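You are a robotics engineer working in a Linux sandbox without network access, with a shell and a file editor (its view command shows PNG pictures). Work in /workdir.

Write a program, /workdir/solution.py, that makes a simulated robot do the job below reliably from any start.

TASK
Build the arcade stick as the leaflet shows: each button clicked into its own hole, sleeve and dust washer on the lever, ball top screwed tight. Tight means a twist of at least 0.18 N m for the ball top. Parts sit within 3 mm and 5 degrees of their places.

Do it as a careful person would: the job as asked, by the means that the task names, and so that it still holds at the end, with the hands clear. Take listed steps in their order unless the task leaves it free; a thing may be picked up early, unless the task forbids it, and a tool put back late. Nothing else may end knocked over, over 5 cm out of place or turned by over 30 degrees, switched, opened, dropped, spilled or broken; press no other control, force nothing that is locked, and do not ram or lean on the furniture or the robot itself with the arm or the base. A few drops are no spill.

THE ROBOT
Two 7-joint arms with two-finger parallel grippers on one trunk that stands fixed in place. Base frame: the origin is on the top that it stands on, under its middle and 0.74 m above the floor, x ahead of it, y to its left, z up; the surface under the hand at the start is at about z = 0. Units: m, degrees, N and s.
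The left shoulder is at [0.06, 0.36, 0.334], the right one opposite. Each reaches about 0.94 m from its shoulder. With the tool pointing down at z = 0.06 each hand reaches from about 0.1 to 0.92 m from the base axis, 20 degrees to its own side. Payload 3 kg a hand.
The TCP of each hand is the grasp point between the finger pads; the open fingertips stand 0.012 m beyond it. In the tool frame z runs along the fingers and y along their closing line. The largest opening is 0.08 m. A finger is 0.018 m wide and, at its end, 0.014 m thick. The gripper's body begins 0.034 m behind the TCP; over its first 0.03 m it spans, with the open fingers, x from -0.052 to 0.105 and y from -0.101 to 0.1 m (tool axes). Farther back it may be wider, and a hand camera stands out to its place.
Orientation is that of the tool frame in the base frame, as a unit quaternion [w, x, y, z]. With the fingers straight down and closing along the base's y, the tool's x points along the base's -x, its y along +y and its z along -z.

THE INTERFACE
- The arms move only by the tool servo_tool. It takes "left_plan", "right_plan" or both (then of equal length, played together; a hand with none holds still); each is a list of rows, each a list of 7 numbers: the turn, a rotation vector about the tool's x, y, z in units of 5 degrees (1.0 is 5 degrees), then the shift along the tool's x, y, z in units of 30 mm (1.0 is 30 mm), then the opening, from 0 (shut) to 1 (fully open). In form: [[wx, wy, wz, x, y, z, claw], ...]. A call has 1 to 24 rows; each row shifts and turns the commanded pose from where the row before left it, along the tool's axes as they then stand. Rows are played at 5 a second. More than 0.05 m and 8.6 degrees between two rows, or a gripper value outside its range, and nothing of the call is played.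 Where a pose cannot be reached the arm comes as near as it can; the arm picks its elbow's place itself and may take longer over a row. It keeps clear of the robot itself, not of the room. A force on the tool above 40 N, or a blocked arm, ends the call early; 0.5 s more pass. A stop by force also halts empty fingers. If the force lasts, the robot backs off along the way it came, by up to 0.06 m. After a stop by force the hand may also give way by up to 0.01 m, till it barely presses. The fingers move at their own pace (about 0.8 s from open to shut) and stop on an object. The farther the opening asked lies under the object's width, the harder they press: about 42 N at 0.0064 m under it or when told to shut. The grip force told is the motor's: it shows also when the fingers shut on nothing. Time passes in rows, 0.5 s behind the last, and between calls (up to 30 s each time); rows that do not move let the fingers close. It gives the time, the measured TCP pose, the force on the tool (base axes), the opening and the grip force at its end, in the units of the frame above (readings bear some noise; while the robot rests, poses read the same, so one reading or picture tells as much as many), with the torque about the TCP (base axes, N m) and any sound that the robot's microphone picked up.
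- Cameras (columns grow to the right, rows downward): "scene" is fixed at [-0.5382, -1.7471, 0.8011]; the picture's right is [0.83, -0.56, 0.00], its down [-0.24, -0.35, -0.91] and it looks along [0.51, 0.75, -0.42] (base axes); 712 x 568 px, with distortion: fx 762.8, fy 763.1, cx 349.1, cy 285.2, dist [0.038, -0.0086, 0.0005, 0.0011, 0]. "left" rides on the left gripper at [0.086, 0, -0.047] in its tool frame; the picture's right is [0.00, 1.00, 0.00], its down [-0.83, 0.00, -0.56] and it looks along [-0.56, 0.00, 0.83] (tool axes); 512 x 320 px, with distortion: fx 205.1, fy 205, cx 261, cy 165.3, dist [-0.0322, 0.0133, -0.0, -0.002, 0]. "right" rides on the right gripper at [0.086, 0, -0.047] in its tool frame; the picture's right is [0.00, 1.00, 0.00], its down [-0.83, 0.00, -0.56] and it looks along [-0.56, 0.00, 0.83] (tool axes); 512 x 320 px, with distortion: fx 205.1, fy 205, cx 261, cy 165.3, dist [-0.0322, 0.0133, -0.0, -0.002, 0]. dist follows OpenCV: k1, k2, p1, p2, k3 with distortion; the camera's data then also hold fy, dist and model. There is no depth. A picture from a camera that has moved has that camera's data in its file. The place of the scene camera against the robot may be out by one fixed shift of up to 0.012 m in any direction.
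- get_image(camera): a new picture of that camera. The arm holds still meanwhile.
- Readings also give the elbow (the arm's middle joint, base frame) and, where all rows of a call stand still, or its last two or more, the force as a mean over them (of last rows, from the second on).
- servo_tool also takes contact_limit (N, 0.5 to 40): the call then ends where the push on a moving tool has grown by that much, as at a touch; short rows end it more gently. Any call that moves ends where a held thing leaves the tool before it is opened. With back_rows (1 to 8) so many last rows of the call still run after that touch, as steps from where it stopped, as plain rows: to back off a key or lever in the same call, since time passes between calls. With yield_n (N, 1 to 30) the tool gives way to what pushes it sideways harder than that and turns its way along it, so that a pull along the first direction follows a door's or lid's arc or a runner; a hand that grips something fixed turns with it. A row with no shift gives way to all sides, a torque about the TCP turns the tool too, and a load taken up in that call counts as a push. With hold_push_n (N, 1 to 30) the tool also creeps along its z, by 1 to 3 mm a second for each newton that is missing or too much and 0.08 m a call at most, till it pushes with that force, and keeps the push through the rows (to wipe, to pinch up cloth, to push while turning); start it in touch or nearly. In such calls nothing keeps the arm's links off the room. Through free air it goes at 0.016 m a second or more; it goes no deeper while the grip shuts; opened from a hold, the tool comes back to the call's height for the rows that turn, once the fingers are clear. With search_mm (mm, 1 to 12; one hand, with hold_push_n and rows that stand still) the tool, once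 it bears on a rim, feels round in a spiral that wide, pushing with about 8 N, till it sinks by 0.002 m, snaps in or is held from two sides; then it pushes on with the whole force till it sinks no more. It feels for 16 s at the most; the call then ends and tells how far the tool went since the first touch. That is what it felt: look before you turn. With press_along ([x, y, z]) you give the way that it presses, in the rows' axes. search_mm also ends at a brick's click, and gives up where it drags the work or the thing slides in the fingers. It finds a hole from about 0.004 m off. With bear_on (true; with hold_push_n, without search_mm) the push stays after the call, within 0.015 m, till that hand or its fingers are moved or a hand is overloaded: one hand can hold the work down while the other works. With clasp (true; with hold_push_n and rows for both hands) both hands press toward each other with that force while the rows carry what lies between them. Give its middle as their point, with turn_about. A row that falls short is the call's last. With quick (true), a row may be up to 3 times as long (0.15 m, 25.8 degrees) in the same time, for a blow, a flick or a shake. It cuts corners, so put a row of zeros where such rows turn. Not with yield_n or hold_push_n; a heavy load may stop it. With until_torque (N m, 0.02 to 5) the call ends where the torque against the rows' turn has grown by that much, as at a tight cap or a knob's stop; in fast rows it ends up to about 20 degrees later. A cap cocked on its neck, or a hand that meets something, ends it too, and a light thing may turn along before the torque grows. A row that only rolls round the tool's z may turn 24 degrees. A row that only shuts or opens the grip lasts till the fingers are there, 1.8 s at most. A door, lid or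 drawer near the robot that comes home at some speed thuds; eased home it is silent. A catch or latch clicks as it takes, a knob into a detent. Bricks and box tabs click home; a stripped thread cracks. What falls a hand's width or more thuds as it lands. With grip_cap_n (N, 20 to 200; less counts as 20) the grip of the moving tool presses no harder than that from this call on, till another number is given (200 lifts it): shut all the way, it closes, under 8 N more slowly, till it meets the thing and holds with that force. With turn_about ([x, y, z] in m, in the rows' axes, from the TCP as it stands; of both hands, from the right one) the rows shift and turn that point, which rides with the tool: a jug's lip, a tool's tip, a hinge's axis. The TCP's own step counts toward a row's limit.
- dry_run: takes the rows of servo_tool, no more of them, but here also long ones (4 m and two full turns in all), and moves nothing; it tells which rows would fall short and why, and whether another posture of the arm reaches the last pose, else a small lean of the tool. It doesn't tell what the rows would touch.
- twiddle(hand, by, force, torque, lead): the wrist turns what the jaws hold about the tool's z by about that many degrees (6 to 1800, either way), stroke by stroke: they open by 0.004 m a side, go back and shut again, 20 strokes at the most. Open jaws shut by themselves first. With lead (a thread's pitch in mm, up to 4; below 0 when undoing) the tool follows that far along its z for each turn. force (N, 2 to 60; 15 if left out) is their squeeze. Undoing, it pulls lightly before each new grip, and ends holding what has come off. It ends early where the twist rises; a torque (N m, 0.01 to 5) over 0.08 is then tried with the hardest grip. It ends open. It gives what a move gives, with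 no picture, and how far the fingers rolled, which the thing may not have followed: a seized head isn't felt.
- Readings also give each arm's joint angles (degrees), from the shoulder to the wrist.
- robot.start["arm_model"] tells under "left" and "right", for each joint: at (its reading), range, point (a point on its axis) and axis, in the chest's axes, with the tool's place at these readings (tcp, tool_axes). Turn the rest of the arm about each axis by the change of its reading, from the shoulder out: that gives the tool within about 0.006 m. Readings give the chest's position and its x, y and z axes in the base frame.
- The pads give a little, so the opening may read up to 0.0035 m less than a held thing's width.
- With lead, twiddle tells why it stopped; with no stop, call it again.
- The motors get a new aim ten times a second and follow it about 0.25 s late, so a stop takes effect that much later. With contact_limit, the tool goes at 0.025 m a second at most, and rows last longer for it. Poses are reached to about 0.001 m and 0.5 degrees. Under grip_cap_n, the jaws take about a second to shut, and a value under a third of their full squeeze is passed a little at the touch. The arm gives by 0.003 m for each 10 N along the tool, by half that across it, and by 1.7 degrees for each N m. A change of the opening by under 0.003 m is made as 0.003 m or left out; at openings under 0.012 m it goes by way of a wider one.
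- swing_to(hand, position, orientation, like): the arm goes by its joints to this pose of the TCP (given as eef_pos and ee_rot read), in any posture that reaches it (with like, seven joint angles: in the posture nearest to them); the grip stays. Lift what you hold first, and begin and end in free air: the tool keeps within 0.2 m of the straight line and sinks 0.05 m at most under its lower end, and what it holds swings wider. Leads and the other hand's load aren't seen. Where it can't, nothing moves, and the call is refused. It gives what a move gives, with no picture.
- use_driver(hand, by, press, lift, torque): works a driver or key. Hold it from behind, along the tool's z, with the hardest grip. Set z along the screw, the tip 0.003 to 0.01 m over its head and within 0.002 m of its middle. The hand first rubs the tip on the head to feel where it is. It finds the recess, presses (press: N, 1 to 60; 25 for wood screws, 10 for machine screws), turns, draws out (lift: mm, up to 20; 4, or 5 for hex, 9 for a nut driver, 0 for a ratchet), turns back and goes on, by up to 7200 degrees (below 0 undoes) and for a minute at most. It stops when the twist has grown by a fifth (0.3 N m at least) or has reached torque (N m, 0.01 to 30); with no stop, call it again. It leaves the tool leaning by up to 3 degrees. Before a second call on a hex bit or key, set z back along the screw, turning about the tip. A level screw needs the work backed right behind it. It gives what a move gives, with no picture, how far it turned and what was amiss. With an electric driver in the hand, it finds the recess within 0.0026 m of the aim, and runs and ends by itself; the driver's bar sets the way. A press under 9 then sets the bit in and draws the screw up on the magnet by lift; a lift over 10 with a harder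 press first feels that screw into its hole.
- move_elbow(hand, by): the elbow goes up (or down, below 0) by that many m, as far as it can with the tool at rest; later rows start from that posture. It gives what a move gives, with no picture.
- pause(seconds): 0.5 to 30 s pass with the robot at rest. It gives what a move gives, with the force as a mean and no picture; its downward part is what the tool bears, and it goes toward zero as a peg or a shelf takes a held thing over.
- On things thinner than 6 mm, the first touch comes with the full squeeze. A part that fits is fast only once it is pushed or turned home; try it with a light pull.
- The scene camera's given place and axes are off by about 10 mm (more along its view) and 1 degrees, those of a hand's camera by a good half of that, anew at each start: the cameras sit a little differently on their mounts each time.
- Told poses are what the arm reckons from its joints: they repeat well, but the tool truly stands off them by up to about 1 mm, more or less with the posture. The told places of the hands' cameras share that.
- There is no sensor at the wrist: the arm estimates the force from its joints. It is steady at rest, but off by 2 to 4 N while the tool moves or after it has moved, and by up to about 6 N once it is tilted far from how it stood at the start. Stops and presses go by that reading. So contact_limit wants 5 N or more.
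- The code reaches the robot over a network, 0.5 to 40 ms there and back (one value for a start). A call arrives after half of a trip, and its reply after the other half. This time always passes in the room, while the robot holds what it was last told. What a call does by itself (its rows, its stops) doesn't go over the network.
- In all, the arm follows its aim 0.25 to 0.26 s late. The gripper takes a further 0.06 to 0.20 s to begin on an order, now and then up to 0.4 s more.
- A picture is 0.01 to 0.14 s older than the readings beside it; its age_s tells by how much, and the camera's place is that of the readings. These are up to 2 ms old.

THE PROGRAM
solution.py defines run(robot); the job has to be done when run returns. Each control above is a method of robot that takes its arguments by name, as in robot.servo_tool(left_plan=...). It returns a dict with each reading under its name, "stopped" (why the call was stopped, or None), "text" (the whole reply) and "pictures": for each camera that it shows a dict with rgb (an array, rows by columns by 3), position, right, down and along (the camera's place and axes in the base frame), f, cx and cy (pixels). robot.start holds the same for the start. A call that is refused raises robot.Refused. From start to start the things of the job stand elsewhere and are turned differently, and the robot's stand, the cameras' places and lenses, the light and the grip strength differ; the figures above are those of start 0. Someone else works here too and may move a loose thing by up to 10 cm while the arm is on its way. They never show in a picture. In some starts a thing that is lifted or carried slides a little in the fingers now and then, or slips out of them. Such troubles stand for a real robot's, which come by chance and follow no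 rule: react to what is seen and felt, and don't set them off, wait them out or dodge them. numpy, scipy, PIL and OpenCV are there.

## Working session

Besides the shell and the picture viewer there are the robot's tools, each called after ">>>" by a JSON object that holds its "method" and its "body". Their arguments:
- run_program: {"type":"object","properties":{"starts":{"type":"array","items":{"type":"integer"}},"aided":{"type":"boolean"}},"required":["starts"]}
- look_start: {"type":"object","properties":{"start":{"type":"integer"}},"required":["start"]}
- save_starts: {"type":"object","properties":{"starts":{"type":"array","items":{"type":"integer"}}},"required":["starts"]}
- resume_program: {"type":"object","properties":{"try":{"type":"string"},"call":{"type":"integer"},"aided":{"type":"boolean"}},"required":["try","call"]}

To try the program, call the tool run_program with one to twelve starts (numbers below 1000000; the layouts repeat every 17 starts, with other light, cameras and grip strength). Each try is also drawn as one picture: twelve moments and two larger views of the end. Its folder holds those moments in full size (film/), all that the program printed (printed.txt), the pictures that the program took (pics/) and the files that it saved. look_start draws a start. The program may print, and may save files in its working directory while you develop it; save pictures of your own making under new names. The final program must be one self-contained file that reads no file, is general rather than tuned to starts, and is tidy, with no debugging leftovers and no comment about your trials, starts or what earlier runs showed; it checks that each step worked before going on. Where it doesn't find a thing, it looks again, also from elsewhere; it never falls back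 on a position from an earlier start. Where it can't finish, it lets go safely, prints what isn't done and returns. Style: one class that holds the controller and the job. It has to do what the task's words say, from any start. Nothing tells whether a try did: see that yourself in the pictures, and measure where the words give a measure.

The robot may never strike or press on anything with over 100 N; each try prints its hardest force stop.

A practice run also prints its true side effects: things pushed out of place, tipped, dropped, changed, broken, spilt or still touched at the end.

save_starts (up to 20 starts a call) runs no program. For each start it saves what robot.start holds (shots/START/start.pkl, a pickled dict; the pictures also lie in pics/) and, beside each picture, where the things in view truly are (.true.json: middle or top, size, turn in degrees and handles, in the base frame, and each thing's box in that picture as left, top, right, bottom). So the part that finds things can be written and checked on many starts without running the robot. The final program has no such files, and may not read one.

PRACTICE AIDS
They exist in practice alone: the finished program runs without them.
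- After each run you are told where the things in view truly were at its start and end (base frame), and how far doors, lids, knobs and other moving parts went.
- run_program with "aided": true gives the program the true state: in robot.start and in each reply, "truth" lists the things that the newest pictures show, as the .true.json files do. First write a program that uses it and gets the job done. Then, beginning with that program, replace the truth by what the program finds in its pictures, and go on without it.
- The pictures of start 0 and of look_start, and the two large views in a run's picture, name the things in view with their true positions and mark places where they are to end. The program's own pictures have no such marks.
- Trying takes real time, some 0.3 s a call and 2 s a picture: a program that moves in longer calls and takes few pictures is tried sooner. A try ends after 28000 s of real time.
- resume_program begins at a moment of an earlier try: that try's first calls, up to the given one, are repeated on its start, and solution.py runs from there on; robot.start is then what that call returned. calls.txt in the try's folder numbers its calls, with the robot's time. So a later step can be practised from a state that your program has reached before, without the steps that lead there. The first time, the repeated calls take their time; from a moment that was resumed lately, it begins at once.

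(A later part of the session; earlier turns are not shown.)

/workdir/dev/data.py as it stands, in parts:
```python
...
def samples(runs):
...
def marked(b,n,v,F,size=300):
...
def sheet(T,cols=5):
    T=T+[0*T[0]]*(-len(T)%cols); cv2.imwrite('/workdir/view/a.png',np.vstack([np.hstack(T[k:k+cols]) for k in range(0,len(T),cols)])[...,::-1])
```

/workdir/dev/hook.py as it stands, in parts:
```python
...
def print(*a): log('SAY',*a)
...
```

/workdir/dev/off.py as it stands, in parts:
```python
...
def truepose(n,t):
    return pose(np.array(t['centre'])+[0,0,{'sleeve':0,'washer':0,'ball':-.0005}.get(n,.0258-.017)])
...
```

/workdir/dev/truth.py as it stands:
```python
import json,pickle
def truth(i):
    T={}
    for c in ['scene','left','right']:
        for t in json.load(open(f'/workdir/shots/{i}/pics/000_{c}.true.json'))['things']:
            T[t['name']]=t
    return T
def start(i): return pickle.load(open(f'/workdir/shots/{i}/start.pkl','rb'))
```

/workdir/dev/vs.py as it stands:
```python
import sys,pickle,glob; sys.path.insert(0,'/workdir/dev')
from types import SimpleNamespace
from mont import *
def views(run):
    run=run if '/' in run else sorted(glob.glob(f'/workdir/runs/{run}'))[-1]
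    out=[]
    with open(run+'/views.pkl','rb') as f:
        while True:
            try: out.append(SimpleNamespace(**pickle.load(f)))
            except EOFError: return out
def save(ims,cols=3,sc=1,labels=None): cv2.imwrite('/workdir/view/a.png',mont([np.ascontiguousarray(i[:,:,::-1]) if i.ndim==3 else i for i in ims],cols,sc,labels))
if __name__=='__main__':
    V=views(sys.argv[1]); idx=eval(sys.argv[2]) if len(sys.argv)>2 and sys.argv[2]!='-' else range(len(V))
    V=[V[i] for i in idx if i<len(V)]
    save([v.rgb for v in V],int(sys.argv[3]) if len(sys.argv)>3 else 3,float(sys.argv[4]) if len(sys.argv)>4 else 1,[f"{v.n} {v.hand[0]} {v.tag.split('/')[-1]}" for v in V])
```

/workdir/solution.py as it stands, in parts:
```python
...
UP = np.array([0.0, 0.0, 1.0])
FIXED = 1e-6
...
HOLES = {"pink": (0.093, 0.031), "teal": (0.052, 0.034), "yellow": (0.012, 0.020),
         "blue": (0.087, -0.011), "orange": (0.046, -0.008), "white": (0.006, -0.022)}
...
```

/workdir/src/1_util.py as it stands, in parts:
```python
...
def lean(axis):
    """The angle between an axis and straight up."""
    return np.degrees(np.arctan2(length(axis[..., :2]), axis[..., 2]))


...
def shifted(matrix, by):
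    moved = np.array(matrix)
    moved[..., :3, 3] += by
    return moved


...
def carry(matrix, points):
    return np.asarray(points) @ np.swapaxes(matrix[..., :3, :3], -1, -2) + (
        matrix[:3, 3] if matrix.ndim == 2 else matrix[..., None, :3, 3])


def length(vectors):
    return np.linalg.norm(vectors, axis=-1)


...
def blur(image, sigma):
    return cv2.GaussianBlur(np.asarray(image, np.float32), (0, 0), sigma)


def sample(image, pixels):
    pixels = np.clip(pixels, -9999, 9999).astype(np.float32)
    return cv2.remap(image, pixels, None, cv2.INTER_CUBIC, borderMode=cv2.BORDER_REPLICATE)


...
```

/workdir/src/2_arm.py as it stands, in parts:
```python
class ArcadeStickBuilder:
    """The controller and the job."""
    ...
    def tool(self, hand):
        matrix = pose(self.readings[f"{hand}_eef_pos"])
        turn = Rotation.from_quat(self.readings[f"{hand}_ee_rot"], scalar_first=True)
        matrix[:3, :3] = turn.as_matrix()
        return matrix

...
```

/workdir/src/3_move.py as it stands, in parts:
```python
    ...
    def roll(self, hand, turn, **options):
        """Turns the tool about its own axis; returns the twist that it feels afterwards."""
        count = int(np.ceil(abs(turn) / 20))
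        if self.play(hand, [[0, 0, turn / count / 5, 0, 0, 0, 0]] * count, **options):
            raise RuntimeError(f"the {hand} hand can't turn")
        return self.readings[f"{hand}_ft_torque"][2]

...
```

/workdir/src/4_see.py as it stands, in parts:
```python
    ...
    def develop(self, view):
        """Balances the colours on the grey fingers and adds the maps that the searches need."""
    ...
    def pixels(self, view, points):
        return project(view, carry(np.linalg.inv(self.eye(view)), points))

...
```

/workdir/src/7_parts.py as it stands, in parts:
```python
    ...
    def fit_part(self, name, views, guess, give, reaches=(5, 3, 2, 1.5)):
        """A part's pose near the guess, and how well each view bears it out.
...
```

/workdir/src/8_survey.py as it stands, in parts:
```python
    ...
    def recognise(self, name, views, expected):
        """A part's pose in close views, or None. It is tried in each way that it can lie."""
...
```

```bash
cd /workdir && cat dev/off.py dev/mock.py; ls runs | tr '\n' ' '; du -sh runs; df -h . | tail -1
```

```text
"""offline harness"""
import sys,glob,time,os,pickle; sys.path.insert(0,'/workdir/dev')
from truth import *
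from vs import views,save
exec(compile(''.join(open(f).read() for f in sorted(glob.glob('/workdir/src/*.py'))),'/workdir/solution.py','exec'))
np.set_printoptions(suppress=True,precision=2,linewidth=200)
SURV={i:(f'010_start{i}' if i<11 else f'011_start{i}' if i!=15 else '009_start15') for i in range(17)}
def short(n): return {'shaft':'sleeve','dust':'washer'}.get(n.split()[0],n.split()[0])
def things(V):
    T={}
    for v in V:
        for t in v.truth or []: T[t['name']]=t
    return T
def partsof(T): return {short(n):t for n,t in T.items() if any(k in n for k in('button','ball','washer','sleeve'))}
def yawof(M): return np.degrees(np.arctan2(M[1,0],M[0,0]))
def new():
    b=ArcadeStickBuilder(SimpleNamespace(start=start(2))); return b
def load(i,cal=True):
    b=new(); V=views(SURV[i])
    if cal:
        b.mount,b.case=pickle.load(open(f'/workdir/dev/cal/{i}.pkl','rb')); b.calibrated=set(HANDS)
    for v in V: b.develop(v)
    return b,V,things(V)
def truepose(n,t):
    return pose(np.array(t['centre'])+[0,0,{'sleeve':0,'washer':0,'ball':-.0005}.get(n,.0258-.017)])
def overlay(b,n,v,F,size=256,half=None):
    c=b.pixels(v,F[:3,3]); pts=b.part_marks(n,v,np.linalg.inv(b.eye(v))@F)[0][0]; u=b.pixels(v,carry(F,pts))
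    c=(u.max(0)+u.min(0))/2; half=half or abs(u-c).max()*1.4+2; k=size/2/half
    im=cv2.warpAffine(np.clip(v.image,0,255).astype(np.uint8),np.array([[k,0,size/2-k*c[0]],[0,k,size/2-k*c[1]]]),(size,size),flags=cv2.INTER_CUBIC)
    for p,s in zip(u,b.shown(v,u)): cv2.circle(im,tuple(((p-c)*k+size/2).round().astype(int)),1,(0,255,0) if s else (255,0,255),-1)
    return im
def loadrun(run):
    """builder with the run's last state and its views (developed on demand with dev(k))"""
    b=new(); V=views(run)
    def dev(k):
        for a,x in pickle.loads(V[k].state).items(): setattr(b,a,x)
        return b.develop(V[k])
    return b,V,dev
def trueof(v,n):
    t=partsof(things([v])).get(n); return t and truepose(n,t)
"""kinematics-only mock: python3 mock.py LAYOUTS [v]  (perception stubbed, planning real)"""
import sys,glob,time,os,pickle; sys.path.insert(0,'/workdir/dev'); os.chdir('/tmp')
import off
from truth import start
G={}; exec(compile(''.join(open(f).read() for f in sorted(glob.glob('/workdir/src/*.py'))+['/workdir/dev/hook.py']),'/workdir/solution.py','exec'),G)
P=print; globals().update({k:v for k,v in G.items() if not k.startswith('__') and k!='print'})
class Fake:
    class Refused(Exception): pass
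    def __init__(s,i): s.start=start(i); s.start['pictures']={}
    def set(s,h,q):
        T=s.b.frames(h,q)[7]; return {h+'_joint angles':q,h+'_eef_pos':T[:3,3],h+'_ee_rot':Rotation.from_matrix(T[:3,:3]).as_quat(scalar_first=True),'stopped':None,'text':''}
    def swing_to(s,hand,position,orientation,like): return s.set(hand,np.array(like))
    def dry_run(s,**k): return {}
    def pause(s,**k): return {'stopped':None}
    def servo_tool(s,**k):
        b=s.b; h='left' if 'left_plan' in k else 'right'; T=b.tool(h); q=b.joints(h); r=np.array(k[h+'_plan']); assert len(r)<=24
        pull=len(r)==4 and r[0,6]==0 and -.05<r[0,5]<0
        for w in r*(not pull):
            D=pose(w[3:6]*.03); D[:3,:3]=Rotation.from_rotvec(w[:3]*5,degrees=True).as_matrix(); T=T@D
            q=b.solve(h,T[None],q[None],5)[0][0]
        o=s.set(h,q); w=r[-1,6]*.08
        o[h+'_gripper_width']=w or 2*SHAPES[s.name].radius-.001; o['heard']='snap' if k.get('hold_push_n',0)>15 else ''; o[h+'_ft_torque']=[0,0,.4*(w==0)]
        return o
def make(i):
    b0,V,T=off.load(i); f=f'/tmp/room{i}.pkl'
    if not os.path.exists(f):
        b0.map_room([V[k] for k in(1,2,3,8,9,10)]); pickle.dump({k:getattr(b0,k) for k in('scenery','leaflets','block','bare','case')},open(f,'wb'))
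    r=Fake(i); b=r.b=ArcadeStickBuilder(r); b.__dict__.update(pickle.load(open(f,'rb')))
    for h in HANDS: b.readings.update(r.set(h,PARKED[h]))
    b.parts={n:off.truepose(n,t) for n,t in off.partsof(T).items()}
    b.picture=lambda h:SimpleNamespace(tool=b.tool(h),hand=h,truth=None,width=0)
    b.fit_part=lambda n,v,g,*a,**k:(g,np.ones(len(v))); b.fit_case=lambda v,g,*a:g
    b.check_hold=lambda *a:True; b.find_bore=lambda p,v:p; b.find_case=lambda:0
    loc=b.locate
    def locate(n):
        r.name=n; p=r.p=b.parts.setdefault(n,getattr(r,"p",0)).copy(); b.recognise=lambda *a:p
        if p[2,3]<SHAPES[n].foot and p[2,2]>.9: p[2,3]=SHAPES[n].foot
        loc(n)
    b.locate=locate
    return b
def play(b,n):
    out=[]; ap=ArcadeStickBuilder.approach
    def approach(p):
        out.append('%s%s %.1f t%.0f r%.0f'%(sys._getframe(1).f_code.co_name[:2],p.hand[0].upper()+'f'*int(abs(p.joints[4])>100),p.cost,*np.degrees(np.arcsin(p.way[-1][2,:2])))); ap(b,p)
    b.approach=approach; G['print']=lambda *a:out.append('!'+a[0].split(':')[-1]) if 'N m' not in a[0] else 0
    try: b.install(n)
    except RuntimeError as e: out=out[:6]+['FAIL']; b.held=None; b.load={h:np.zeros((0,4)) for h in HANDS}
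    return out
if __name__=='__main__':
    for i in eval(sys.argv[1]):
        b=make(i); t0=time.time()
        for n in SHAPES:
            o=play(b,n)
            if len(sys.argv)>2 or any(x[:2] in('se','FA') or x[0]=='!' or float(x.split()[1])>8 for x in o): P(i,n,*o,sep=' | ')
    P(time.time()-t0)
002_start15 004_start2 005_start2 006_start2 007_start2 008_start2 009_start10 009_start15 010_start0 010_start1 010_start10 010_start2 010_start3 010_start4 010_start5 010_start6 010_start7 010_start8 010_start9 011_start11 011_start12 011_start13 011_start14 011_start16 012_start12 013_start12 014_start2 015_start2 016_start2 017_start2 018_start0 018_start4 018_start5 018_start8 019_start16 019_start3 019_start4 020_start2 021_start2 022_start16 022_start3 022_start4 1.3G	runs
/dev/vda        252G  2.8G   79G   4% /
```

```bash
cd /workdir && cat > dev/t_rec.py <<'E'
from data import *
import sys
runs=sys.argv[1:] or ['019_start3','019_start4','022_start3','022_start4','022_start16']
for s in samples(runs):
    if s.kind!='locate': continue
    V=s.get(); b=s.b; b.bias=0.3; tp=truepose(s.name,s.t); calls=[]
    old=ArcadeStickBuilder.fit_part
    def fp(*a,**k):
        r=old(b,*a,**k); calls.append(r); return r
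    b.fit_part=fp; t0=time.time()
    P=b.recognise(s.name,V,tp[:3,3]+[.003,-.002,0]); dt=time.time()-t0
    m=[r[1].round(2) for r in calls if r[0] is P]
    c=None if P is None else carry(P,-.009*UP*(s.name in HOLES))
    print(s.run,s.ks[0],s.name,s.t['centre'],s.t.get('tilt'),'->',None if P is None else ((c-s.t['centre'])*1e3).round(1),None if P is None else '%.0f'%lean(P[:3,2]),m[-1:],len(calls),'%.1fs'%dt)
E
cd dev && python3 t_rec.py 2>&1 | cut -c1-170 | sed 's/array//g; s/_start/:/'
```

```text
019:3 15 pink [0.203, -0.596, 0.017] 0 -> [ 0.5 -1.1 -0.2] 0 [([0.8 , 0.69])] 22 1.6s
019:3 21 teal [0.14, -0.632, 0.017] 0 -> [ 0.9 -0.4 -0.2] 0 [([0.64, 0.91])] 2 0.5s
019:3 27 yellow [0.42, -0.662, 0.017] 0 -> [ 0.8 -0.2 -0.2] 0 [([0.7 , 0.81])] 2 0.5s
019:3 33 blue [0.277, -0.675, 0.017] 0 -> [ 0.3 -0.3 -0.2] 0 [([0.73, 0.63])] 22 1.6s
019:3 39 orange [0.179, -0.722, 0.017] 0 -> [-0.  -0.8 -0.2] 0 [([0.72, 0.71])] 22 2.1s
019:3 45 white [0.208, -0.474, 0.017] 0 -> [ 0.4  0.1 -0.2] 0 [([0.94, 0.98])] 2 0.4s
019:3 51 sleeve [0.197, -0.401, 0.015] 0 -> None None [] 30 1.7s
019:3 53 sleeve [0.197, -0.401, 0.015] 0 -> None None [] 20 1.2s
019:3 55 sleeve [0.197, -0.401, 0.015] 0 -> [210.4 645.5  -9.1] 90 [([0.63, 0.65])] 30 1.9s
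019:3 57 sleeve [0.197, -0.401, 0.015] 0 -> [ 0.3  0.  -0. ] 0 [([0.92, 0.81])] 2 0.4s
019:3 59 sleeve [0.197, -0.401, 0.015] 0 -> None None [] 20 1.2s
019:3 67 sleeve [0.197, -0.401, 0.015] 0 -> [-0.3  0.2 -0. ] 0 [([0.66, 0.58])] 40 2.6s
019:3 69 sleeve [0.197, -0.401, 0.015] 0 -> None None [] 20 1.5s
019:3 77 sleeve [0.197, -0.401, 0.015] 0 -> [-3.5 -1.4 -4. ] 0 [([0.8 , 0.28])] 18 1.5s
019:3 79 sleeve [0.197, -0.401, 0.015] 0 -> [-2.2 -2.7 -3.9] 0 [([0.97, 0.23])] 38 2.3s
019:3 81 sleeve [0.197, -0.401, 0.015] 0 -> [210.8 645.6  -9.5] 90 [([0.61, 0.63])] 30 2.0s
019:3 83 sleeve [0.197, -0.401, 0.015] 0 -> [-0.5  0.1 -0. ] 0 [([0.63, 0.61])] 20 1.3s
019:3 85 sleeve [0.197, -0.401, 0.015] 0 -> None None [] 10 0.8s
019:3 93 sleeve [0.197, -0.401, 0.015] 0 -> [-0.9  0.8 -0. ] 0 [([0.7 , 0.31])] 29 1.9s
019:3 95 sleeve [0.197, -0.401, 0.015] 0 -> None None [] 18 1.8s
019:3 97 sleeve [0.197, -0.401, 0.015] 0 -> [210.9 645.4  -9.2] 90 [([0.58, 0.61])] 30 1.8s
019:3 99 sleeve [0.197, -0.401, 0.015] 0 -> [-0.7 -1.5 -0. ] 0 [([0.64, 0.37])] 20 1.3s
019:3 107 sleeve [0.197, -0.401, 0.015] 0 -> None None [] 18 1.5s
019:3 109 sleeve [0.197, -0.401, 0.015] 0 -> None None [] 19 1.4s
019:3 111 sleeve [0.197, -0.401, 0.015] 0 -> [210.  645.3  -8.4] 90 [([0.62, 0.63])] 30 2.0s
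019:3 113 sleeve [0.197, -0.401, 0.015] 0 -> [-0.7 -2.2 -0. ] 0 [([0.61, 0.4 ])] 20 1.8s
019:3 115 sleeve [0.197, -0.401, 0.015] 0 -> None None [] 30 1.8s
019:3 123 sleeve [0.197, -0.401, 0.015] 0 -> [-2.4 -2.4 -3.2] 0 [([0.89, 0.25])] 38 3.2s
019:3 125 sleeve [0.197, -0.401, 0.015] 0 -> [ 0.3  1.  -0. ] 0 [([0.69, 0.76])] 20 1.4s
019:3 127 sleeve [0.197, -0.401, 0.015] 0 -> None None [] 30 1.9s
019:3 135 sleeve [0.197, -0.401, 0.015] 0 -> [-2.4 -2.9 -3.8] 0 [([0.92, 0.13])] 39 2.2s
019:3 137 sleeve [0.197, -0.401, 0.015] 0 -> [-2.6 -2.3 -3.5] 0 [([0.87, 0.28])] 38 2.1s
019:3 139 sleeve [0.197, -0.401, 0.015] 0 -> [210.7 645.4  -9.6] 90 [([0.61, 0.64])] 40 3.8s
019:3 141 sleeve [0.197, -0.401, 0.015] 0 -> [-0.1 -0.8 -0. ] 0 [([0.75, 0.36])] 20 1.4s
019:3 149 sleeve [0.197, -0.401, 0.015] 0 -> None None [] 18 1.3s
019:3 151 sleeve [0.197, -0.401, 0.015] 0 -> [-0.7  0.7 -0. ] 0 [([0.74, 0.29])] 19 1.4s
019:3 153 sleeve [0.197, -0.401, 0.015] 0 -> [210.5 645.2  -9.2] 90 [([0.62, 0.63])] 40 2.3s
019:3 155 sleeve [0.197, -0.401, 0.015] 0 -> [-0.5 -1.5 -0. ] 0 [([0.74, 0.45])] 20 1.4s
019:3 157 sleeve [0.197, -0.401, 0.015] 0 -> None None [] 39 4.2s
019:3 159 sleeve [0.197, -0.401, 0.015] 0 -> [-3.2 -1.6 -3.5] 0 [([0.92, 0.24])] 28 4.7s
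019:3 167 sleeve [0.197, -0.401, 0.015] 0 -> None None [] 29 2.6s
019:3 169 sleeve [0.197, -0.401, 0.015] 0 -> [-3.  -1.8 -3.5] 0 [([0.91, 0.27])] 29 2.1s
019:3 171 sleeve [0.197, -0.401, 0.015] 0 -> [210.2 645.4  -9.2] 90 [([0.68, 0.64])] 40 2.5s
019:3 173 sleeve [0.197, -0.401, 0.015] 0 -> [-1.  -3.5 -3.3] 0 [([0.83, 0.56])] 18 1.6s
019:3 181 sleeve [0.197, -0.401, 0.015] 0 -> [-2.9 -2.5 -3.7] 0 [([0.9 , 0.23])] 29 1.8s
019:3 183 sleeve [0.197, -0.401, 0.015] 0 -> [ 1.5  1.4 -0. ] 0 [([0.68, 0.81])] 30 1.9s
019:3 185 sleeve [0.197, -0.401, 0.015] 0 -> [ 0.8  0.4 -0. ] 0 [([0.28, 0.73])] 39 2.1s
019:3 193 sleeve [0.197, -0.401, 0.015] 0 -> [-3.5 -1.4 -3.9] 0 [([0.86, 0.29])] 38 2.2s
019:3 195 sleeve [0.197, -0.401, 0.015] 0 -> [-3.  -2.7 -4.1] 0 [([0.94, 0.27])] 28 2.1s
019:3 197 sleeve [0.197, -0.401, 0.015] 0 -> None None [] 30 2.0s
019:3 199 sleeve [0.197, -0.401, 0.015] 0 -> [0.1 0.2 0. ] 0 [([0.67, 0.81])] 20 1.3s
019:3 201 sleeve [0.197, -0.401, 0.015] 0 -> None None [] 10 0.8s
019:3 209 sleeve [0.197, -0.401, 0.015] 0 -> [-3.3 -1.1 -3.8] 0 [([0.8 , 0.25])] 19 1.3s
019:3 211 sleeve [0.197, -0.401, 0.015] 0 -> [-2.4 -3.6 -4. ] 0 [([0.9, 0.2])] 18 1.3s
019:3 213 sleeve [0.197, -0.401, 0.015] 0 -> None None [] 30 1.8s
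019:3 215 sleeve [0.197, -0.401, 0.015] 0 -> [-0.9 -3.6 -3.4] 0 [([0.89, 0.51])] 18 1.3s
019:3 217 sleeve [0.197, -0.401, 0.015] 0 -> None None [] 10 0.9s
019:3 225 sleeve [0.197, -0.401, 0.015] 0 -> [-4.1 -1.3 -3.8] 0 [([0.8 , 0.31])] 18 1.5s
019:3 227 sleeve [0.197, -0.401, 0.015] 0 -> [-0.2  0.4 -0. ] 0 [([0.7 , 0.57])] 20 1.5s
019:3 229 sleeve [0.197, -0.401, 0.015] 0 -> None None [] 10 0.8s
019:3 237 sleeve [0.197, -0.401, 0.015] 0 -> [-1.8 -3.1 -3.6] 0 [([0.94, 0.17])] 39 2.4s
019:3 239 sleeve [0.197, -0.401, 0.015] 0 -> [-3.8 -2.2 -4.4] 0 [([0.8 , 0.27])] 18 1.4s
019:3 241 sleeve [0.197, -0.401, 0.015] 0 -> [210.7 645.5  -9.4] 91 [([0.63, 0.58])] 30 1.9s
019:3 243 sleeve [0.197, -0.401, 0.015] 0 -> None None [] 20 1.4s
019:4 29 pink [0.106, -0.175, 0.017] 0 -> [-1.1 -1.1 -0.2] 0 [([0.6 , 0.61])] 48 3.1s
019:4 32 pink [0.186, -0.129, 0.017] 0 -> [-0.1 -0.3 -0.2] 0 [([0.72, 0.71])] 22 1.9s
019:4 38 teal [0.199, -0.24, 0.017] 0 -> [-0.1  0.7 -0.2] 0 [([0.8 , 0.87])] 2 0.6s
019:4 40 teal [0.199, -0.24, 0.017] 0 -> [-0.5  0.1 -0.2] 0 [([0.65, 0.91])] 2 0.6s
019:4 46 yellow [0.441, -0.383, 0.017] 0 -> [-0.5  0.2 -0.2] 0 [([0.7 , 0.69])] 24 2.2s
019:4 52 blue [0.192, -0.179, 0.017] 0 -> [-1.2 -0.8 -0.2] 0 [([0.62, 0.92])] 2 0.5s
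019:4 58 orange [0.241, -0.341, 0.017] 0 -> [-1.1  0.1 -0.2] 0 [([0.56, 0.73])] 36 2.4s
019:4 64 white [0.469, -0.315, 0.017] 0 -> [-0.2 -0.  -0.2] 0 [([0.67, 0.76])] 46 3.2s
019:4 70 sleeve [0.446, -0.096, 0.015] 0 -> [-0.8 -0.2 -0. ] 0 [([0.53, 0.57])] 40 2.3s
019:4 76 washer [0.268, 0.125, 0.023] 0 -> None None [] 20 1.2s
019:4 78 washer [0.268, 0.125, 0.023] 0 -> [-1.1  0.1  0. ] 0 [([0.67, 0.59])] 20 1.0s
019:4 84 ball [0.156, 0.165, 0.017] 112 -> [-2.  -0.7 -0.5] 0 [([0.54, 0.58])] 12 1.0s
022:3 15 pink [0.203, -0.596, 0.017] 0 -> [ 0.3 -1.4 -0.2] 0 [([0.68, 0.7 ])] 22 1.8s
022:3 21 teal [0.14, -0.632, 0.017] 0 -> [ 1.1 -0.6 -0.2] 0 [([0.7 , 0.89])] 2 0.5s
022:3 27 yellow [0.42, -0.662, 0.017] 0 -> [ 0.8 -0.4 -0.2] 0 [([0.74, 0.48])] 22 1.7s
022:3 33 blue [0.277, -0.675, 0.017] 0 -> [ 0.6 -0.3 -0.2] 0 [([0.64, 0.54])] 23 1.9s
022:3 39 blue [0.333, -0.545, 0.046] 0 -> None None [] 48 3.4s
022:3 47 blue [0.333, -0.545, 0.046] 0 -> None None [] 48 3.5s
022:3 49 blue [0.333, -0.545, 0.046] 0 -> None None [] 48 3.1s
022:3 51 blue [0.333, -0.545, 0.046] 0 -> None None [] 50 4.2s
022:3 53 blue [0.333, -0.545, 0.046] 0 -> None None [] 50 3.3s
022:3 61 blue [0.333, -0.545, 0.046] 0 -> None None [] 24 2.2s
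022:3 63 blue [0.333, -0.545, 0.046] 0 -> None None [] 47 3.5s
022:3 65 blue [0.333, -0.545, 0.046] 0 -> None None [] 50 3.3s
022:3 67 blue [0.333, -0.545, 0.046] 0 -> None None [] 50 3.4s
022:3 75 blue [0.333, -0.545, 0.046] 0 -> None None [] 48 3.5s
022:3 77 blue [0.333, -0.545, 0.046] 0 -> None None [] 24 2.3s
022:3 79 blue [0.333, -0.545, 0.046] 0 -> None None [] 50 3.4s
022:3 81 blue [0.333, -0.545, 0.046] 0 -> None None [] 50 3.3s
022:3 89 blue [0.333, -0.545, 0.046] 0 -> None None [] 24 1.8s
022:3 91 blue [0.333, -0.545, 0.046] 0 -> None None [] 48 3.3s
022:3 93 blue [0.333, -0.545, 0.046] 0 -> None None [] 50 3.2s
022:3 95 blue [0.333, -0.545, 0.046] 0 -> None None [] 50 3.2s
022:3 103 blue [0.333, -0.545, 0.046] 0 -> None None [] 24 1.8s
022:3 106 orange [0.179, -0.722, 0.017] 0 -> [ 0.  -1.  -0.2] 0 [([0.75, 0.72])] 22 2.2s
022:3 112 white [0.208, -0.474, 0.017] 0 -> [ 0.5 -0.4 -0.2] 0 [([0.91, 0.95])] 2 0.7s
022:3 118 sleeve [0.197, -0.401, 0.015] 0 -> None None [] 40 2.1s
022:3 120 sleeve [0.197, -0.401, 0.015] 0 -> [-3.2 -2.2 -3.5] 0 [([0.92, 0.28])] 28 2.0s
022:3 124 sleeve [0.348, -0.07, 0.015] 0 -> [ 0.2 -0.4  0. ] 0 [([0.44, 0.69])] 30 1.9s
022:3 130 washer [0.371, -0.25, 0.023] 0 -> [1.7 0.2 0. ] 0 [([0.7 , 0.55])] 20 1.1s
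022:3 137 ball [0.203, -0.24, 0.017] 0 -> [-1.3 -1.1 -4. ] 0 [([0.76, 0.8 ])] 1 0.5s
022:3 139 ball [0.203, -0.24, 0.017] 0 -> [ 1.6 -0.1 -0.5] 0 [([0.44, 0.62])] 4 0.6s
022:3 144 ball [0.351, -0.128, 0.017] 0 -> [-0.3  0.8 -0.5] 0 [([0.7 , 0.57])] 12 1.1s
022:3 146 ball [0.351, -0.128, 0.017] 0 -> [ 0.3 -0.2 -0.5] 0 [([0.44, 0.65])] 12 1.0s
022:4 15 pink [0.106, -0.175, 0.017] 0 -> [-1.1 -1.1 -0.2] 0 [([0.61, 0.55])] 47 2.9s
022:4 21 teal [0.199, -0.24, 0.017] 0 -> [-0.2  0.2 -0.2] 0 [([0.37, 0.85])] 36 2.7s
022:4 27 yellow [0.441, -0.383, 0.017] 0 -> [-0.2  0.2 -0.2] 0 [([0.66, 0.87])] 2 0.5s
022:4 33 blue [0.192, -0.179, 0.017] 0 -> [-0.6 -0.4 -0.2] 0 [([0.57, 0.97])] 2 0.4s
022:4 40 orange [0.241, -0.341, 0.017] 0 -> [-0.8  0.5 -0.2] 0 [([0.74, 0.89])] 2 0.5s
022:4 46 white [0.469, -0.315, 0.017] 0 -> [-0.2 -0.2 -0.2] 0 [([0.71, 0.74])] 46 2.9s
022:4 52 sleeve [0.446, -0.096, 0.015] 0 -> [-1.1  0.2  0. ] 0 [([0.6 , 0.63])] 40 2.4s
022:4 58 washer [0.268, 0.125, 0.023] 0 -> [-1.3  0.3  0. ] 0 [([0.73, 0.68])] 20 1.0s
022:4 65 ball [0.156, 0.165, 0.017] 112 -> [-1.7 -1.1 -0.5] 0 [([0.55, 0.53])] 4 0.5s
022:4 67 ball [0.156, 0.165, 0.017] 112 -> [-1.7 -1.  -0.5] 0 [([0.43, 0.59])] 8 0.7s
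022:4 69 ball [0.156, 0.165, 0.017] 112 -> None None [] 3 0.6s
022:4 71 ball [0.156, 0.165, 0.017] 112 -> None None [] 5 0.7s
022:4 79 ball [0.156, 0.165, 0.017] 112 -> [-2.4 -0.6 -0.5] 0 [([0.47, 0.55])] 12 1.4s
022:4 81 ball [0.156, 0.165, 0.017] 112 -> [-2.3 -0.8 -0.5] 0 [([0.69, 0.51])] 8 0.9s
022:4 83 ball [0.156, 0.165, 0.017] 112 -> None None [] 10 1.0s
022:4 85 ball [0.156, 0.165, 0.017] 112 -> None None [] 4 0.6s
022:4 93 ball [0.156, 0.165, 0.017] 112 -> [-2.4 -0.6 -0.5] 0 [([0.76, 0.55])] 7 0.8s
022:4 95 ball [0.156, 0.165, 0.017] 112 -> [-2.4 -0.4 -0.5] 0 [([0.52, 0.73])] 12 1.2s
022:4 100 ball [0.29, 0.256, 0.018] 38 -> [-0.7  0.6 -1.5] 0 [([0.78, 0.48])] 6 0.7s
022:4 102 ball [0.29, 0.256, 0.018] 38 -> [-1.4  0.5 -1.5] 0 [([0.68, 0.83])] 2 0.9s
022:4 108 ball [0.295, 0.254, 0.018] 39 -> [-0.4  1.  -1.5] 0 [([0.75, 0.37])] 6 1.0s
022:4 116 ball [0.295, 0.254, 0.018] 39 -> [ 1.   1.1 -1.5] 0 [([0.71, 0.58])] 6 0.6s
022:4 118 ball [0.295, 0.254, 0.018] 39 -> [ 0.7  1.6 -1.5] 0 [([0.38, 0.71])] 7 0.7s
022:4 127 ball [0.307, 0.222, 0.017] 160 -> [-1.3  0.2 -0.5] 0 [([0.68, 0.73])] 6 0.8s
022:4 129 ball [0.307, 0.222, 0.017] 160 -> [-2.4  0.1 -0.5] 0 [([0.57, 0.7 ])] 10 0.9s
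022:4 134 ball [0.404, -0.341, 0.016] 111 -> [-0.   0.8  0.5] 0 [([0.47, 0.56])] 12 1.2s
022:4 142 ball [0.404, -0.341, 0.016] 111 -> None None [] 12 1.2s
022:4 144 ball [0.404, -0.341, 0.016] 111 -> None None [] 4 1.2s
022:4 146 ball [0.404, -0.341, 0.016] 111 -> None None [] 12 1.2s
022:4 148 ball [0.404, -0.341, 0.016] 111 -> None None [] 4 0.6s
022:4 156 ball [0.404, -0.341, 0.016] 111 -> None None [] 4 0.6s
022:4 158 ball [0.404, -0.341, 0.016] 111 -> [-0.1  0.4  0.5] 0 [([0.55, 0.54])] 12 0.9s
022:4 160 ball [0.404, -0.341, 0.016] 111 -> None None [] 10 1.7s
022:4 162 ball [0.404, -0.341, 0.016] 111 -> None None [] 4 0.5s
022:4 170 ball [0.404, -0.341, 0.016] 111 -> [-0.4  0.3  0.5] 0 [([0.51, 0.49])] 12 1.0s
022:4 172 ball [0.404, -0.341, 0.016] 111 -> [-0.1  0.7  0.5] 0 [([0.52, 0.52])] 12 1.0s
022:4 174 ball [0.404, -0.341, 0.016] 111 -> None None [] 12 1.0s
022:4 176 ball [0.404, -0.341, 0.016] 111 -> None None [] 4 0.6s
022:4 184 ball [0.404, -0.341, 0.016] 111 -> None None [] 4 0.7s
022:4 186 ball [0.404, -0.341, 0.016] 111 -> None None [] 4 1.1s
022:4 188 ball [0.404, -0.341, 0.016] 111 -> None None [] 9 1.0s
022:4 190 ball [0.404, -0.341, 0.016] 111 -> None None [] 4 0.6s
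022:4 198 ball [0.404, -0.341, 0.016] 111 -> None None [] 8 0.8s
022:4 200 ball [0.404, -0.341, 0.016] 111 -> [0.1 0.9 0.5] 0 [([0.46, 0.54])] 12 1.1s
022:4 202 ball [0.404, -0.341, 0.016] 111 -> [1.5 0.3 0.5] 0 [([0.79, 0.58])] 11 1.1s
022:4 204 ball [0.404, -0.341, 0.016] 111 -> [-1.   0.4  0.5] 0 [([0.5 , 0.68])] 8 1.2s
022:4 209 ball [0.292, 0.259, 0.017] 93 -> [-0.3  0.2 -0.5] 0 [([0.73, 0.41])] 6 0.6s
022:4 217 ball [0.292, 0.259, 0.017] 93 -> [ 0.6  0.2 -0.5] 0 [([0.48, 0.71])] 8 0.7s
022:4 219 ball [0.292, 0.259, 0.017] 93 -> [ 0.1  0.3 -0.5] 0 [([0.51, 0.69])] 8 0.7s
022:4 221 ball [0.292, 0.259, 0.017] 93 -> None None [] 9 0.9s
022:4 223 ball [0.292, 0.259, 0.017] 93 -> None None [] 6 0.7s
022:4 231 ball [0.292, 0.259, 0.017] 93 -> [ 0.2  0.9 -0.5] 0 [([0.77, 0.41])] 6 0.7s
022:4 233 ball [0.292, 0.259, 0.017] 93 -> [-1.  -0.  -0.5] 0 [([0.59, 0.64])] 12 1.0s
022:4 238 ball [0.207, -0.431, 0.017] 0 -> None None [] 10 1.0s
022:4 253 ball [0.207, -0.431, 0.017] 0 -> [-0.4 -0.3 -0.5] 0 [([0.64, 0.69])] 4 0.7s
022:4 255 ball [0.207, -0.431, 0.017] 0 -> [-0.5 -0.5 -0.5] 0 [([0.74, 0.77])] 4 0.6s
022:4 257 ball [0.207, -0.431, 0.017] 0 -> [-0.3  0.1 -0.5] 0 [([0.68, 0.7 ])] 4 0.5s
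022:4 262 ball [0.292, 0.26, 0.017] 0 -> [-1.5 -0.1 -0.5] 0 [([0.74, 0.34])] 6 0.8s
022:4 270 ball [0.292, 0.26, 0.017] 0 -> [-0.9  0.4 -0.5] 0 [([0.54, 0.68])] 10 0.9s
022:4 272 ball [0.292, 0.26, 0.017] 0 -> [-0.9 -0.5 -0.5] 0 [([0.54, 0.74])] 8 0.7s
022:4 274 ball [0.292, 0.26, 0.017] 0 -> None None [] 8 0.8s
022:16 15 pink [0.176, -0.258, 0.017] 0 -> [-0.8 -1.2 -0.2] 0 [([0.7 , 0.45])] 34 2.3s
022:16 21 teal [0.134, -0.628, 0.017] 0 -> [-0.1 -1.2 -0.2] 0 [([0.7 , 0.89])] 2 0.5s
022:16 27 yellow [0.354, -0.514, 0.017] 0 -> [ 0.4 -0.7 -0.2] 0 [([0.77, 0.75])] 4 0.6s
022:16 33 blue [0.388, -0.6, 0.017] 0 -> [ 0.9 -0.8 -0.2] 0 [([0.65, 0.63])] 24 1.7s
022:16 39 orange [0.193, -0.361, 0.017] 0 -> [-0.3 -1.6 -0.2] 0 [([0.81, 0.46])] 48 3.2s
022:16 42 orange [0.131, -0.342, 0.017] 0 -> [-0.3 -1.3 -0.2] 0 [([0.79, 0.54])] 48 3.2s
022:16 52 orange [0.131, -0.342, 0.017] 0 -> [-0.4 -0.9 -0.2] 0 [([0.72, 0.45])] 48 3.1s
022:16 54 orange [0.131, -0.342, 0.017] 0 -> [-0.2 -1.3 -0.2] 0 [([0.69, 0.55])] 47 3.2s
022:16 78 orange [0.131, -0.342, 0.017] 0 -> [-0.4 -1.3 -0.2] 0 [([0.71, 0.41])] 48 2.0s
022:16 81 orange [0.131, -0.342, 0.017] 0 -> [-0.4 -1.5 -0.2] 0 [([0.66, 0.64])] 48 1.8s
```

```bash
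cd /workdir/dev && cat > t_tmp.py <<'E'
from data import *
T=[]
want={('022_start4',69),('022_start4',142),('022_start3',39),('022_start3',118),('022_start4',15)}
for s in samples(['022_start3','022_start4']):
    if (s.run,s.ks[0]) not in want: continue
    V=s.get(); b=s.b; b.bias=.3; F=truepose(s.name,s.t)
    F,met=b.fit_part(s.name,V,F,[.003]*3)
    for v in V: T.append(marked(b,s.name,v,F))
    print(s.name,met,(F-truepose(s.name,s.t))[:3,3]*1e3)
sheet(T[::2]+T[1::2])
E
python3 t_tmp.py
```

```text
blue [0.54 0.49] [ 0.92 -0.25  0.98]
sleeve [0.86 0.12] [-1.07 -0.16 -1.3 ]
pink [0.53 0.57] [-1.07 -0.4   0.53]
ball [0. 0.] [0. 0. 0.]
ball [0.59 0.52] [ 0.11  0.43 -0.01]
```

View /workdir/view/a.png

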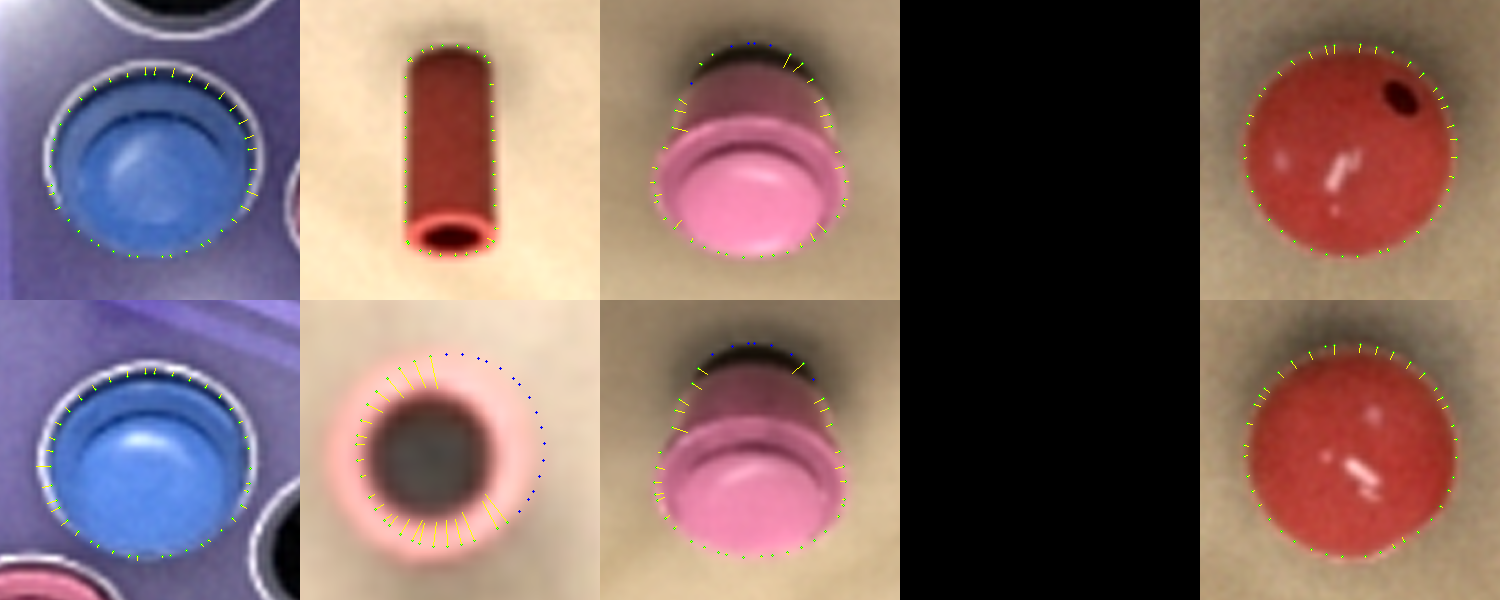

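```bash
cd /workdir/dev && cat > bench.py <<'E'
"""cached samples for perception benchmarks"""
from data import *
import collections,copy
RUNS=['019_start3','019_start4','022_start3','022_start4','022_start16']
def cases(runs=RUNS,cap=4,kinds=('locate','take','held','seat')):
    cnt=collections.Counter(); out=[]
    for s in samples(runs):
        if s.kind not in kinds: continue
        key=(s.run,s.kind,s.name,tuple(np.round(s.t['centre'],2)) if s.kind!='held' else 0)
        if cnt[key]>=cap: continue
        V=s.get(); b=copy.copy(s.b); F=truepose(s.name,s.t)
        if s.kind=='locate' and not all(length(b.pixels(v,F[:3,3])-(261,165))<90 for v in V): continue
        cnt[key]+=1; out.append(SimpleNamespace(b=b,V=V,F=F,n=s.name,kind=s.kind,t=s.t,id=f'{s.run}:{s.ks[0]}'.replace('_start','.'),g='white' if s.name=='white' else 'button' if s.name in HOLES else s.name))
    return out
E
cat > t_edge.py <<'E'
from bench import *
C=cases(); print(len(C))
B=ArcadeStickBuilder; old=B.part_marks
def variant(sig,h,ins,out,wout,thr,bias,chroma):
    def pm(self,name,view,part):
        (p,t,_),=old(self,name,view,part); like=view.like(name)
        key='s%s_%s'%(sig,chroma)
        if not hasattr(view,key):
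            im=blur(view.image,sig); setattr(view,key,im+chroma*(im-im.mean(2)[...,None]))
        sm=getattr(view,key)
        def respond(px):
            one=8*(px[:,1:2]-px[:,:1]); px=px-bias*one
            a,b=sample(sm,px-h*one),sample(sm,px+h*one)
            c=length(a-b)/(length(a+b).mean(1)[:,None]+100)
            crest=c>=np.maximum(np.roll(c,1,1),np.roll(c,-1,1))
            w=np.max([sample(like,px-k*one) for k in ins],0)
            return c/thr*crest*(.15+w)*(1-wout*sample(like,px+out*one))
        return [(p,t,respond)]
    return pm
def ev(reach=(5,3,2)):
    R=collections.defaultdict(list)
    for c in C:
        b=c.b
        if c.kind=='held':
            v=c.V[0]; F=v.tool@b.held.part; tr=carry(np.linalg.inv(v.tool),c.t['centre'])-carry(b.held.part,-.009*UP*(c.n in HOLES))
            if length(tr)>.003: continue
            G,m=b.fit_part(c.n,c.V,F,[.004,.0005,.004],reach); d=(np.linalg.inv(v.tool)@G-b.held.part)[:3,3]
            R['H'+c.g].append([length(d)*1e3,m.mean()])
        elif c.kind=='locate':
            G,m=b.fit_part(c.n,c.V,shifted(c.F,[.002,-.002,0]),[.01,.01,FIXED],reach)
            R[c.g+'S'*int(c.F[2,3]>.045)].append([length((G-c.F)[:2,3])*1e3,m.mean()])
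    return ' '.join('%s %.1f/%.2f'%(k[:3]+k[-1],*np.mean(R[k],0)) for k in sorted(R))
for c in C: c.b.bias=.3
print('old',ev())
for a in eval(sys.argv[1]):
    B.part_marks=variant(*a); print(a,'\n   ',ev())
E
python3 t_edge.py '[(.6,1,(1.5,3.5),3,.8,.015,0,0),(1,1,(1.5,3.5),3,.8,.015,0,0),(1,1,(1.5,3.5),3,.5,.015,0,0),(1,1,(1.5,3.5),3,.8,.015,.25,0),(1,1,(1.5,3.5),3,.8,.015,0,1),(.7,1,(1.5,3.5),3,.8,.015,0,2),(1,1,(1.5,3.5),3,.8,.02,.2,2)]'
```

```text
Still running in the background as job /tmp/bash_jobs.1000/d263ba549099 (pid 4924).
```

```bash
cat /tmp/bash_jobs.1000/d263ba549099/stdout; top -bn1 | head -12; free -m
```

```text
top - 02:52:28 up  3:07,  0 users,  load average: 3.10, 2.44, 1.51
Tasks: 82 total, 3 running, 79 sleep, 0 d-sleep, 0 stopped, 0 zombie
%Cpu(s):  0.6 us, 83.8 sy,  0.0 ni,  0.3 id, 13.7 wa,  0.0 hi,  1.6 si,  0.0 st 
MiB Mem :   3984.7 total,     80.2 free,   3904.5 used,     32.8 buff/cache     
MiB Swap:      0.0 total,      0.0 free,      0.0 used.     80.2 avail Mem 

  PID USER      PR  NI    VIRT    RES    SHR S  %CPU  %MEM     TIME+ COMMAND
   51 root      20   0       0      0      0 R  96.9   0.0   7:58.76 kswapd0
  438 root      20   0   21600  10432     96 S  22.7   0.3   1:33.99 python3.13
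 4928 agent     20   0 4392488   3.7g   1860 R   8.6  95.3   3:39.31 python3.13
  353 root       0 -20       0      0      0 I   2.3   0.0   0:24.85 kworker/1+
 4950 agent     20   0    8484   3424   1168 R   0.8   0.1   0:00.70 top
               total        used        free      shared  buff/cache   available
Mem:            3984        3898          85          13          37          85
Swap:              0           0           0
```

```bash
kill -- -$(cat /tmp/bash_jobs.1000/d263ba549099/pid); cd /workdir/dev && python3 - <<'E'
import re
s=open('bench.py').read()
s=s.replace('''        cnt[key]+=1; out.append(''','''        for v in V:
            L=v.like(s.name).astype(np.float32); v.image=v.image.astype(np.float32)
            for k in('hue','saturation','value','lines','smooth'): delattr(v,k)
            v.like=lambda n,L=L:L; v.robot=v.robot.astype(np.uint8)
        cnt[key]+=1; out.append(''')
s=s.replace("V=s.get(); b=copy.copy(s.b)","V=s.get(); gc.collect(); b=copy.copy(s.b)").replace("import collections,copy","import collections,copy,gc")
open('bench.py','w').write(s)
s=open('off.py').read()
s=s.replace("return b.develop(V[k])","return b.develop(SimpleNamespace(**vars(V[k])))")
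open('off.py','w').write(s)
s=open('t_edge.py').read()
s=s.replace('''        if not hasattr(view,key):
            im=blur(view.image,sig); setattr(view,key,im+chroma*(im-im.mean(2)[...,None]))
        sm=getattr(view,key)''','''        if (id(view),key) not in M:
            if len(M)>3: M.clear()
            im=blur(view.image,sig); M[id(view),key]=im+chroma*(im-im.mean(2)[...,None])
        sm=M[id(view),key]''').replace("B=Arc","M={}; B=Arc").replace("print('old',ev())\n","")
open('t_edge.py','w').write(s)
E
ulimit -v 3000000; time timeout 500 python3 t_edge.py '[(.6,.5,(1.5,3.5),2,.8,.01,.15,0),(.6,1,(1.5,3.5),3,.8,.015,0,0),(1,1,(1.5,3.5),3,.8,.015,0,0),(1,1,(1.5,3.5),3,.8,.015,.25,0),(1,1,(1.5,3.5),3,.8,.015,0,1),(.7,1,(1.5,3.5),3,.8,.015,0,2)]'
```

```text
247
(0.6, 0.5, (1.5, 3.5), 2, 0.8, 0.01, 0.15, 0) 
    Hbal 1.7/0.74 Hbun 1.0/0.70 Hsle 1.9/0.78 Hwar 2.4/0.82 Hwhe 1.2/0.74 ball 1.2/0.68 butn 1.0/0.76 butS 1.4/0.59 slee 1.6/0.54 wasr 1.3/0.70 whie 0.4/0.89
(0.6, 1, (1.5, 3.5), 3, 0.8, 0.015, 0, 0) 
    Hbal 1.9/0.75 Hbun 1.1/0.73 Hsle 1.8/0.77 Hwar 2.1/0.85 Hwhe 0.9/0.75 ball 1.3/0.60 butn 1.0/0.74 butS 1.4/0.70 slee 1.7/0.48 wasr 1.2/0.66 whie 0.4/0.89
(1, 1, (1.5, 3.5), 3, 0.8, 0.015, 0, 0) 
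    Hbal 2.2/0.76 Hbun 1.3/0.71 Hsle 1.6/0.80 Hwar 2.1/0.84 Hwhe 0.8/0.73 ball 1.2/0.61 butn 0.9/0.76 butS 1.4/0.75 slee 1.8/0.48 wasr 1.2/0.65 whie 0.4/0.87
(1, 1, (1.5, 3.5), 3, 0.8, 0.015, 0.25, 0) 
    Hbal 1.7/0.76 Hbun 1.0/0.71 Hsle 1.8/0.78 Hwar 2.6/0.84 Hwhe 1.1/0.72 ball 1.2/0.73 butn 1.0/0.76 butS 1.4/0.65 slee 1.7/0.52 wasr 1.2/0.67 whie 0.4/0.84
(1, 1, (1.5, 3.5), 3, 0.8, 0.015, 0, 1) 
    Hbal 2.1/0.79 Hbun 1.3/0.73 Hsle 1.7/0.82 Hwar 2.1/0.83 Hwhe 0.8/0.75 ball 1.2/0.69 butn 1.0/0.78 butS 1.4/0.86 slee 1.7/0.50 wasr 1.3/0.70 whie 0.4/0.87
(0.7, 1, (1.5, 3.5), 3, 0.8, 0.015, 0, 2) 
    Hbal 1.7/0.80 Hbun 1.1/0.76 Hsle 1.8/0.82 Hwar 2.1/0.84 Hwhe 1.1/0.76 ball 1.2/0.73 butn 1.0/0.79 butS 1.3/0.89 slee 1.4/0.50 wasr 1.3/0.72 whie 0.4/0.89
real	0m36.875s
user	0m36.281s
sys	0m0.745s
```

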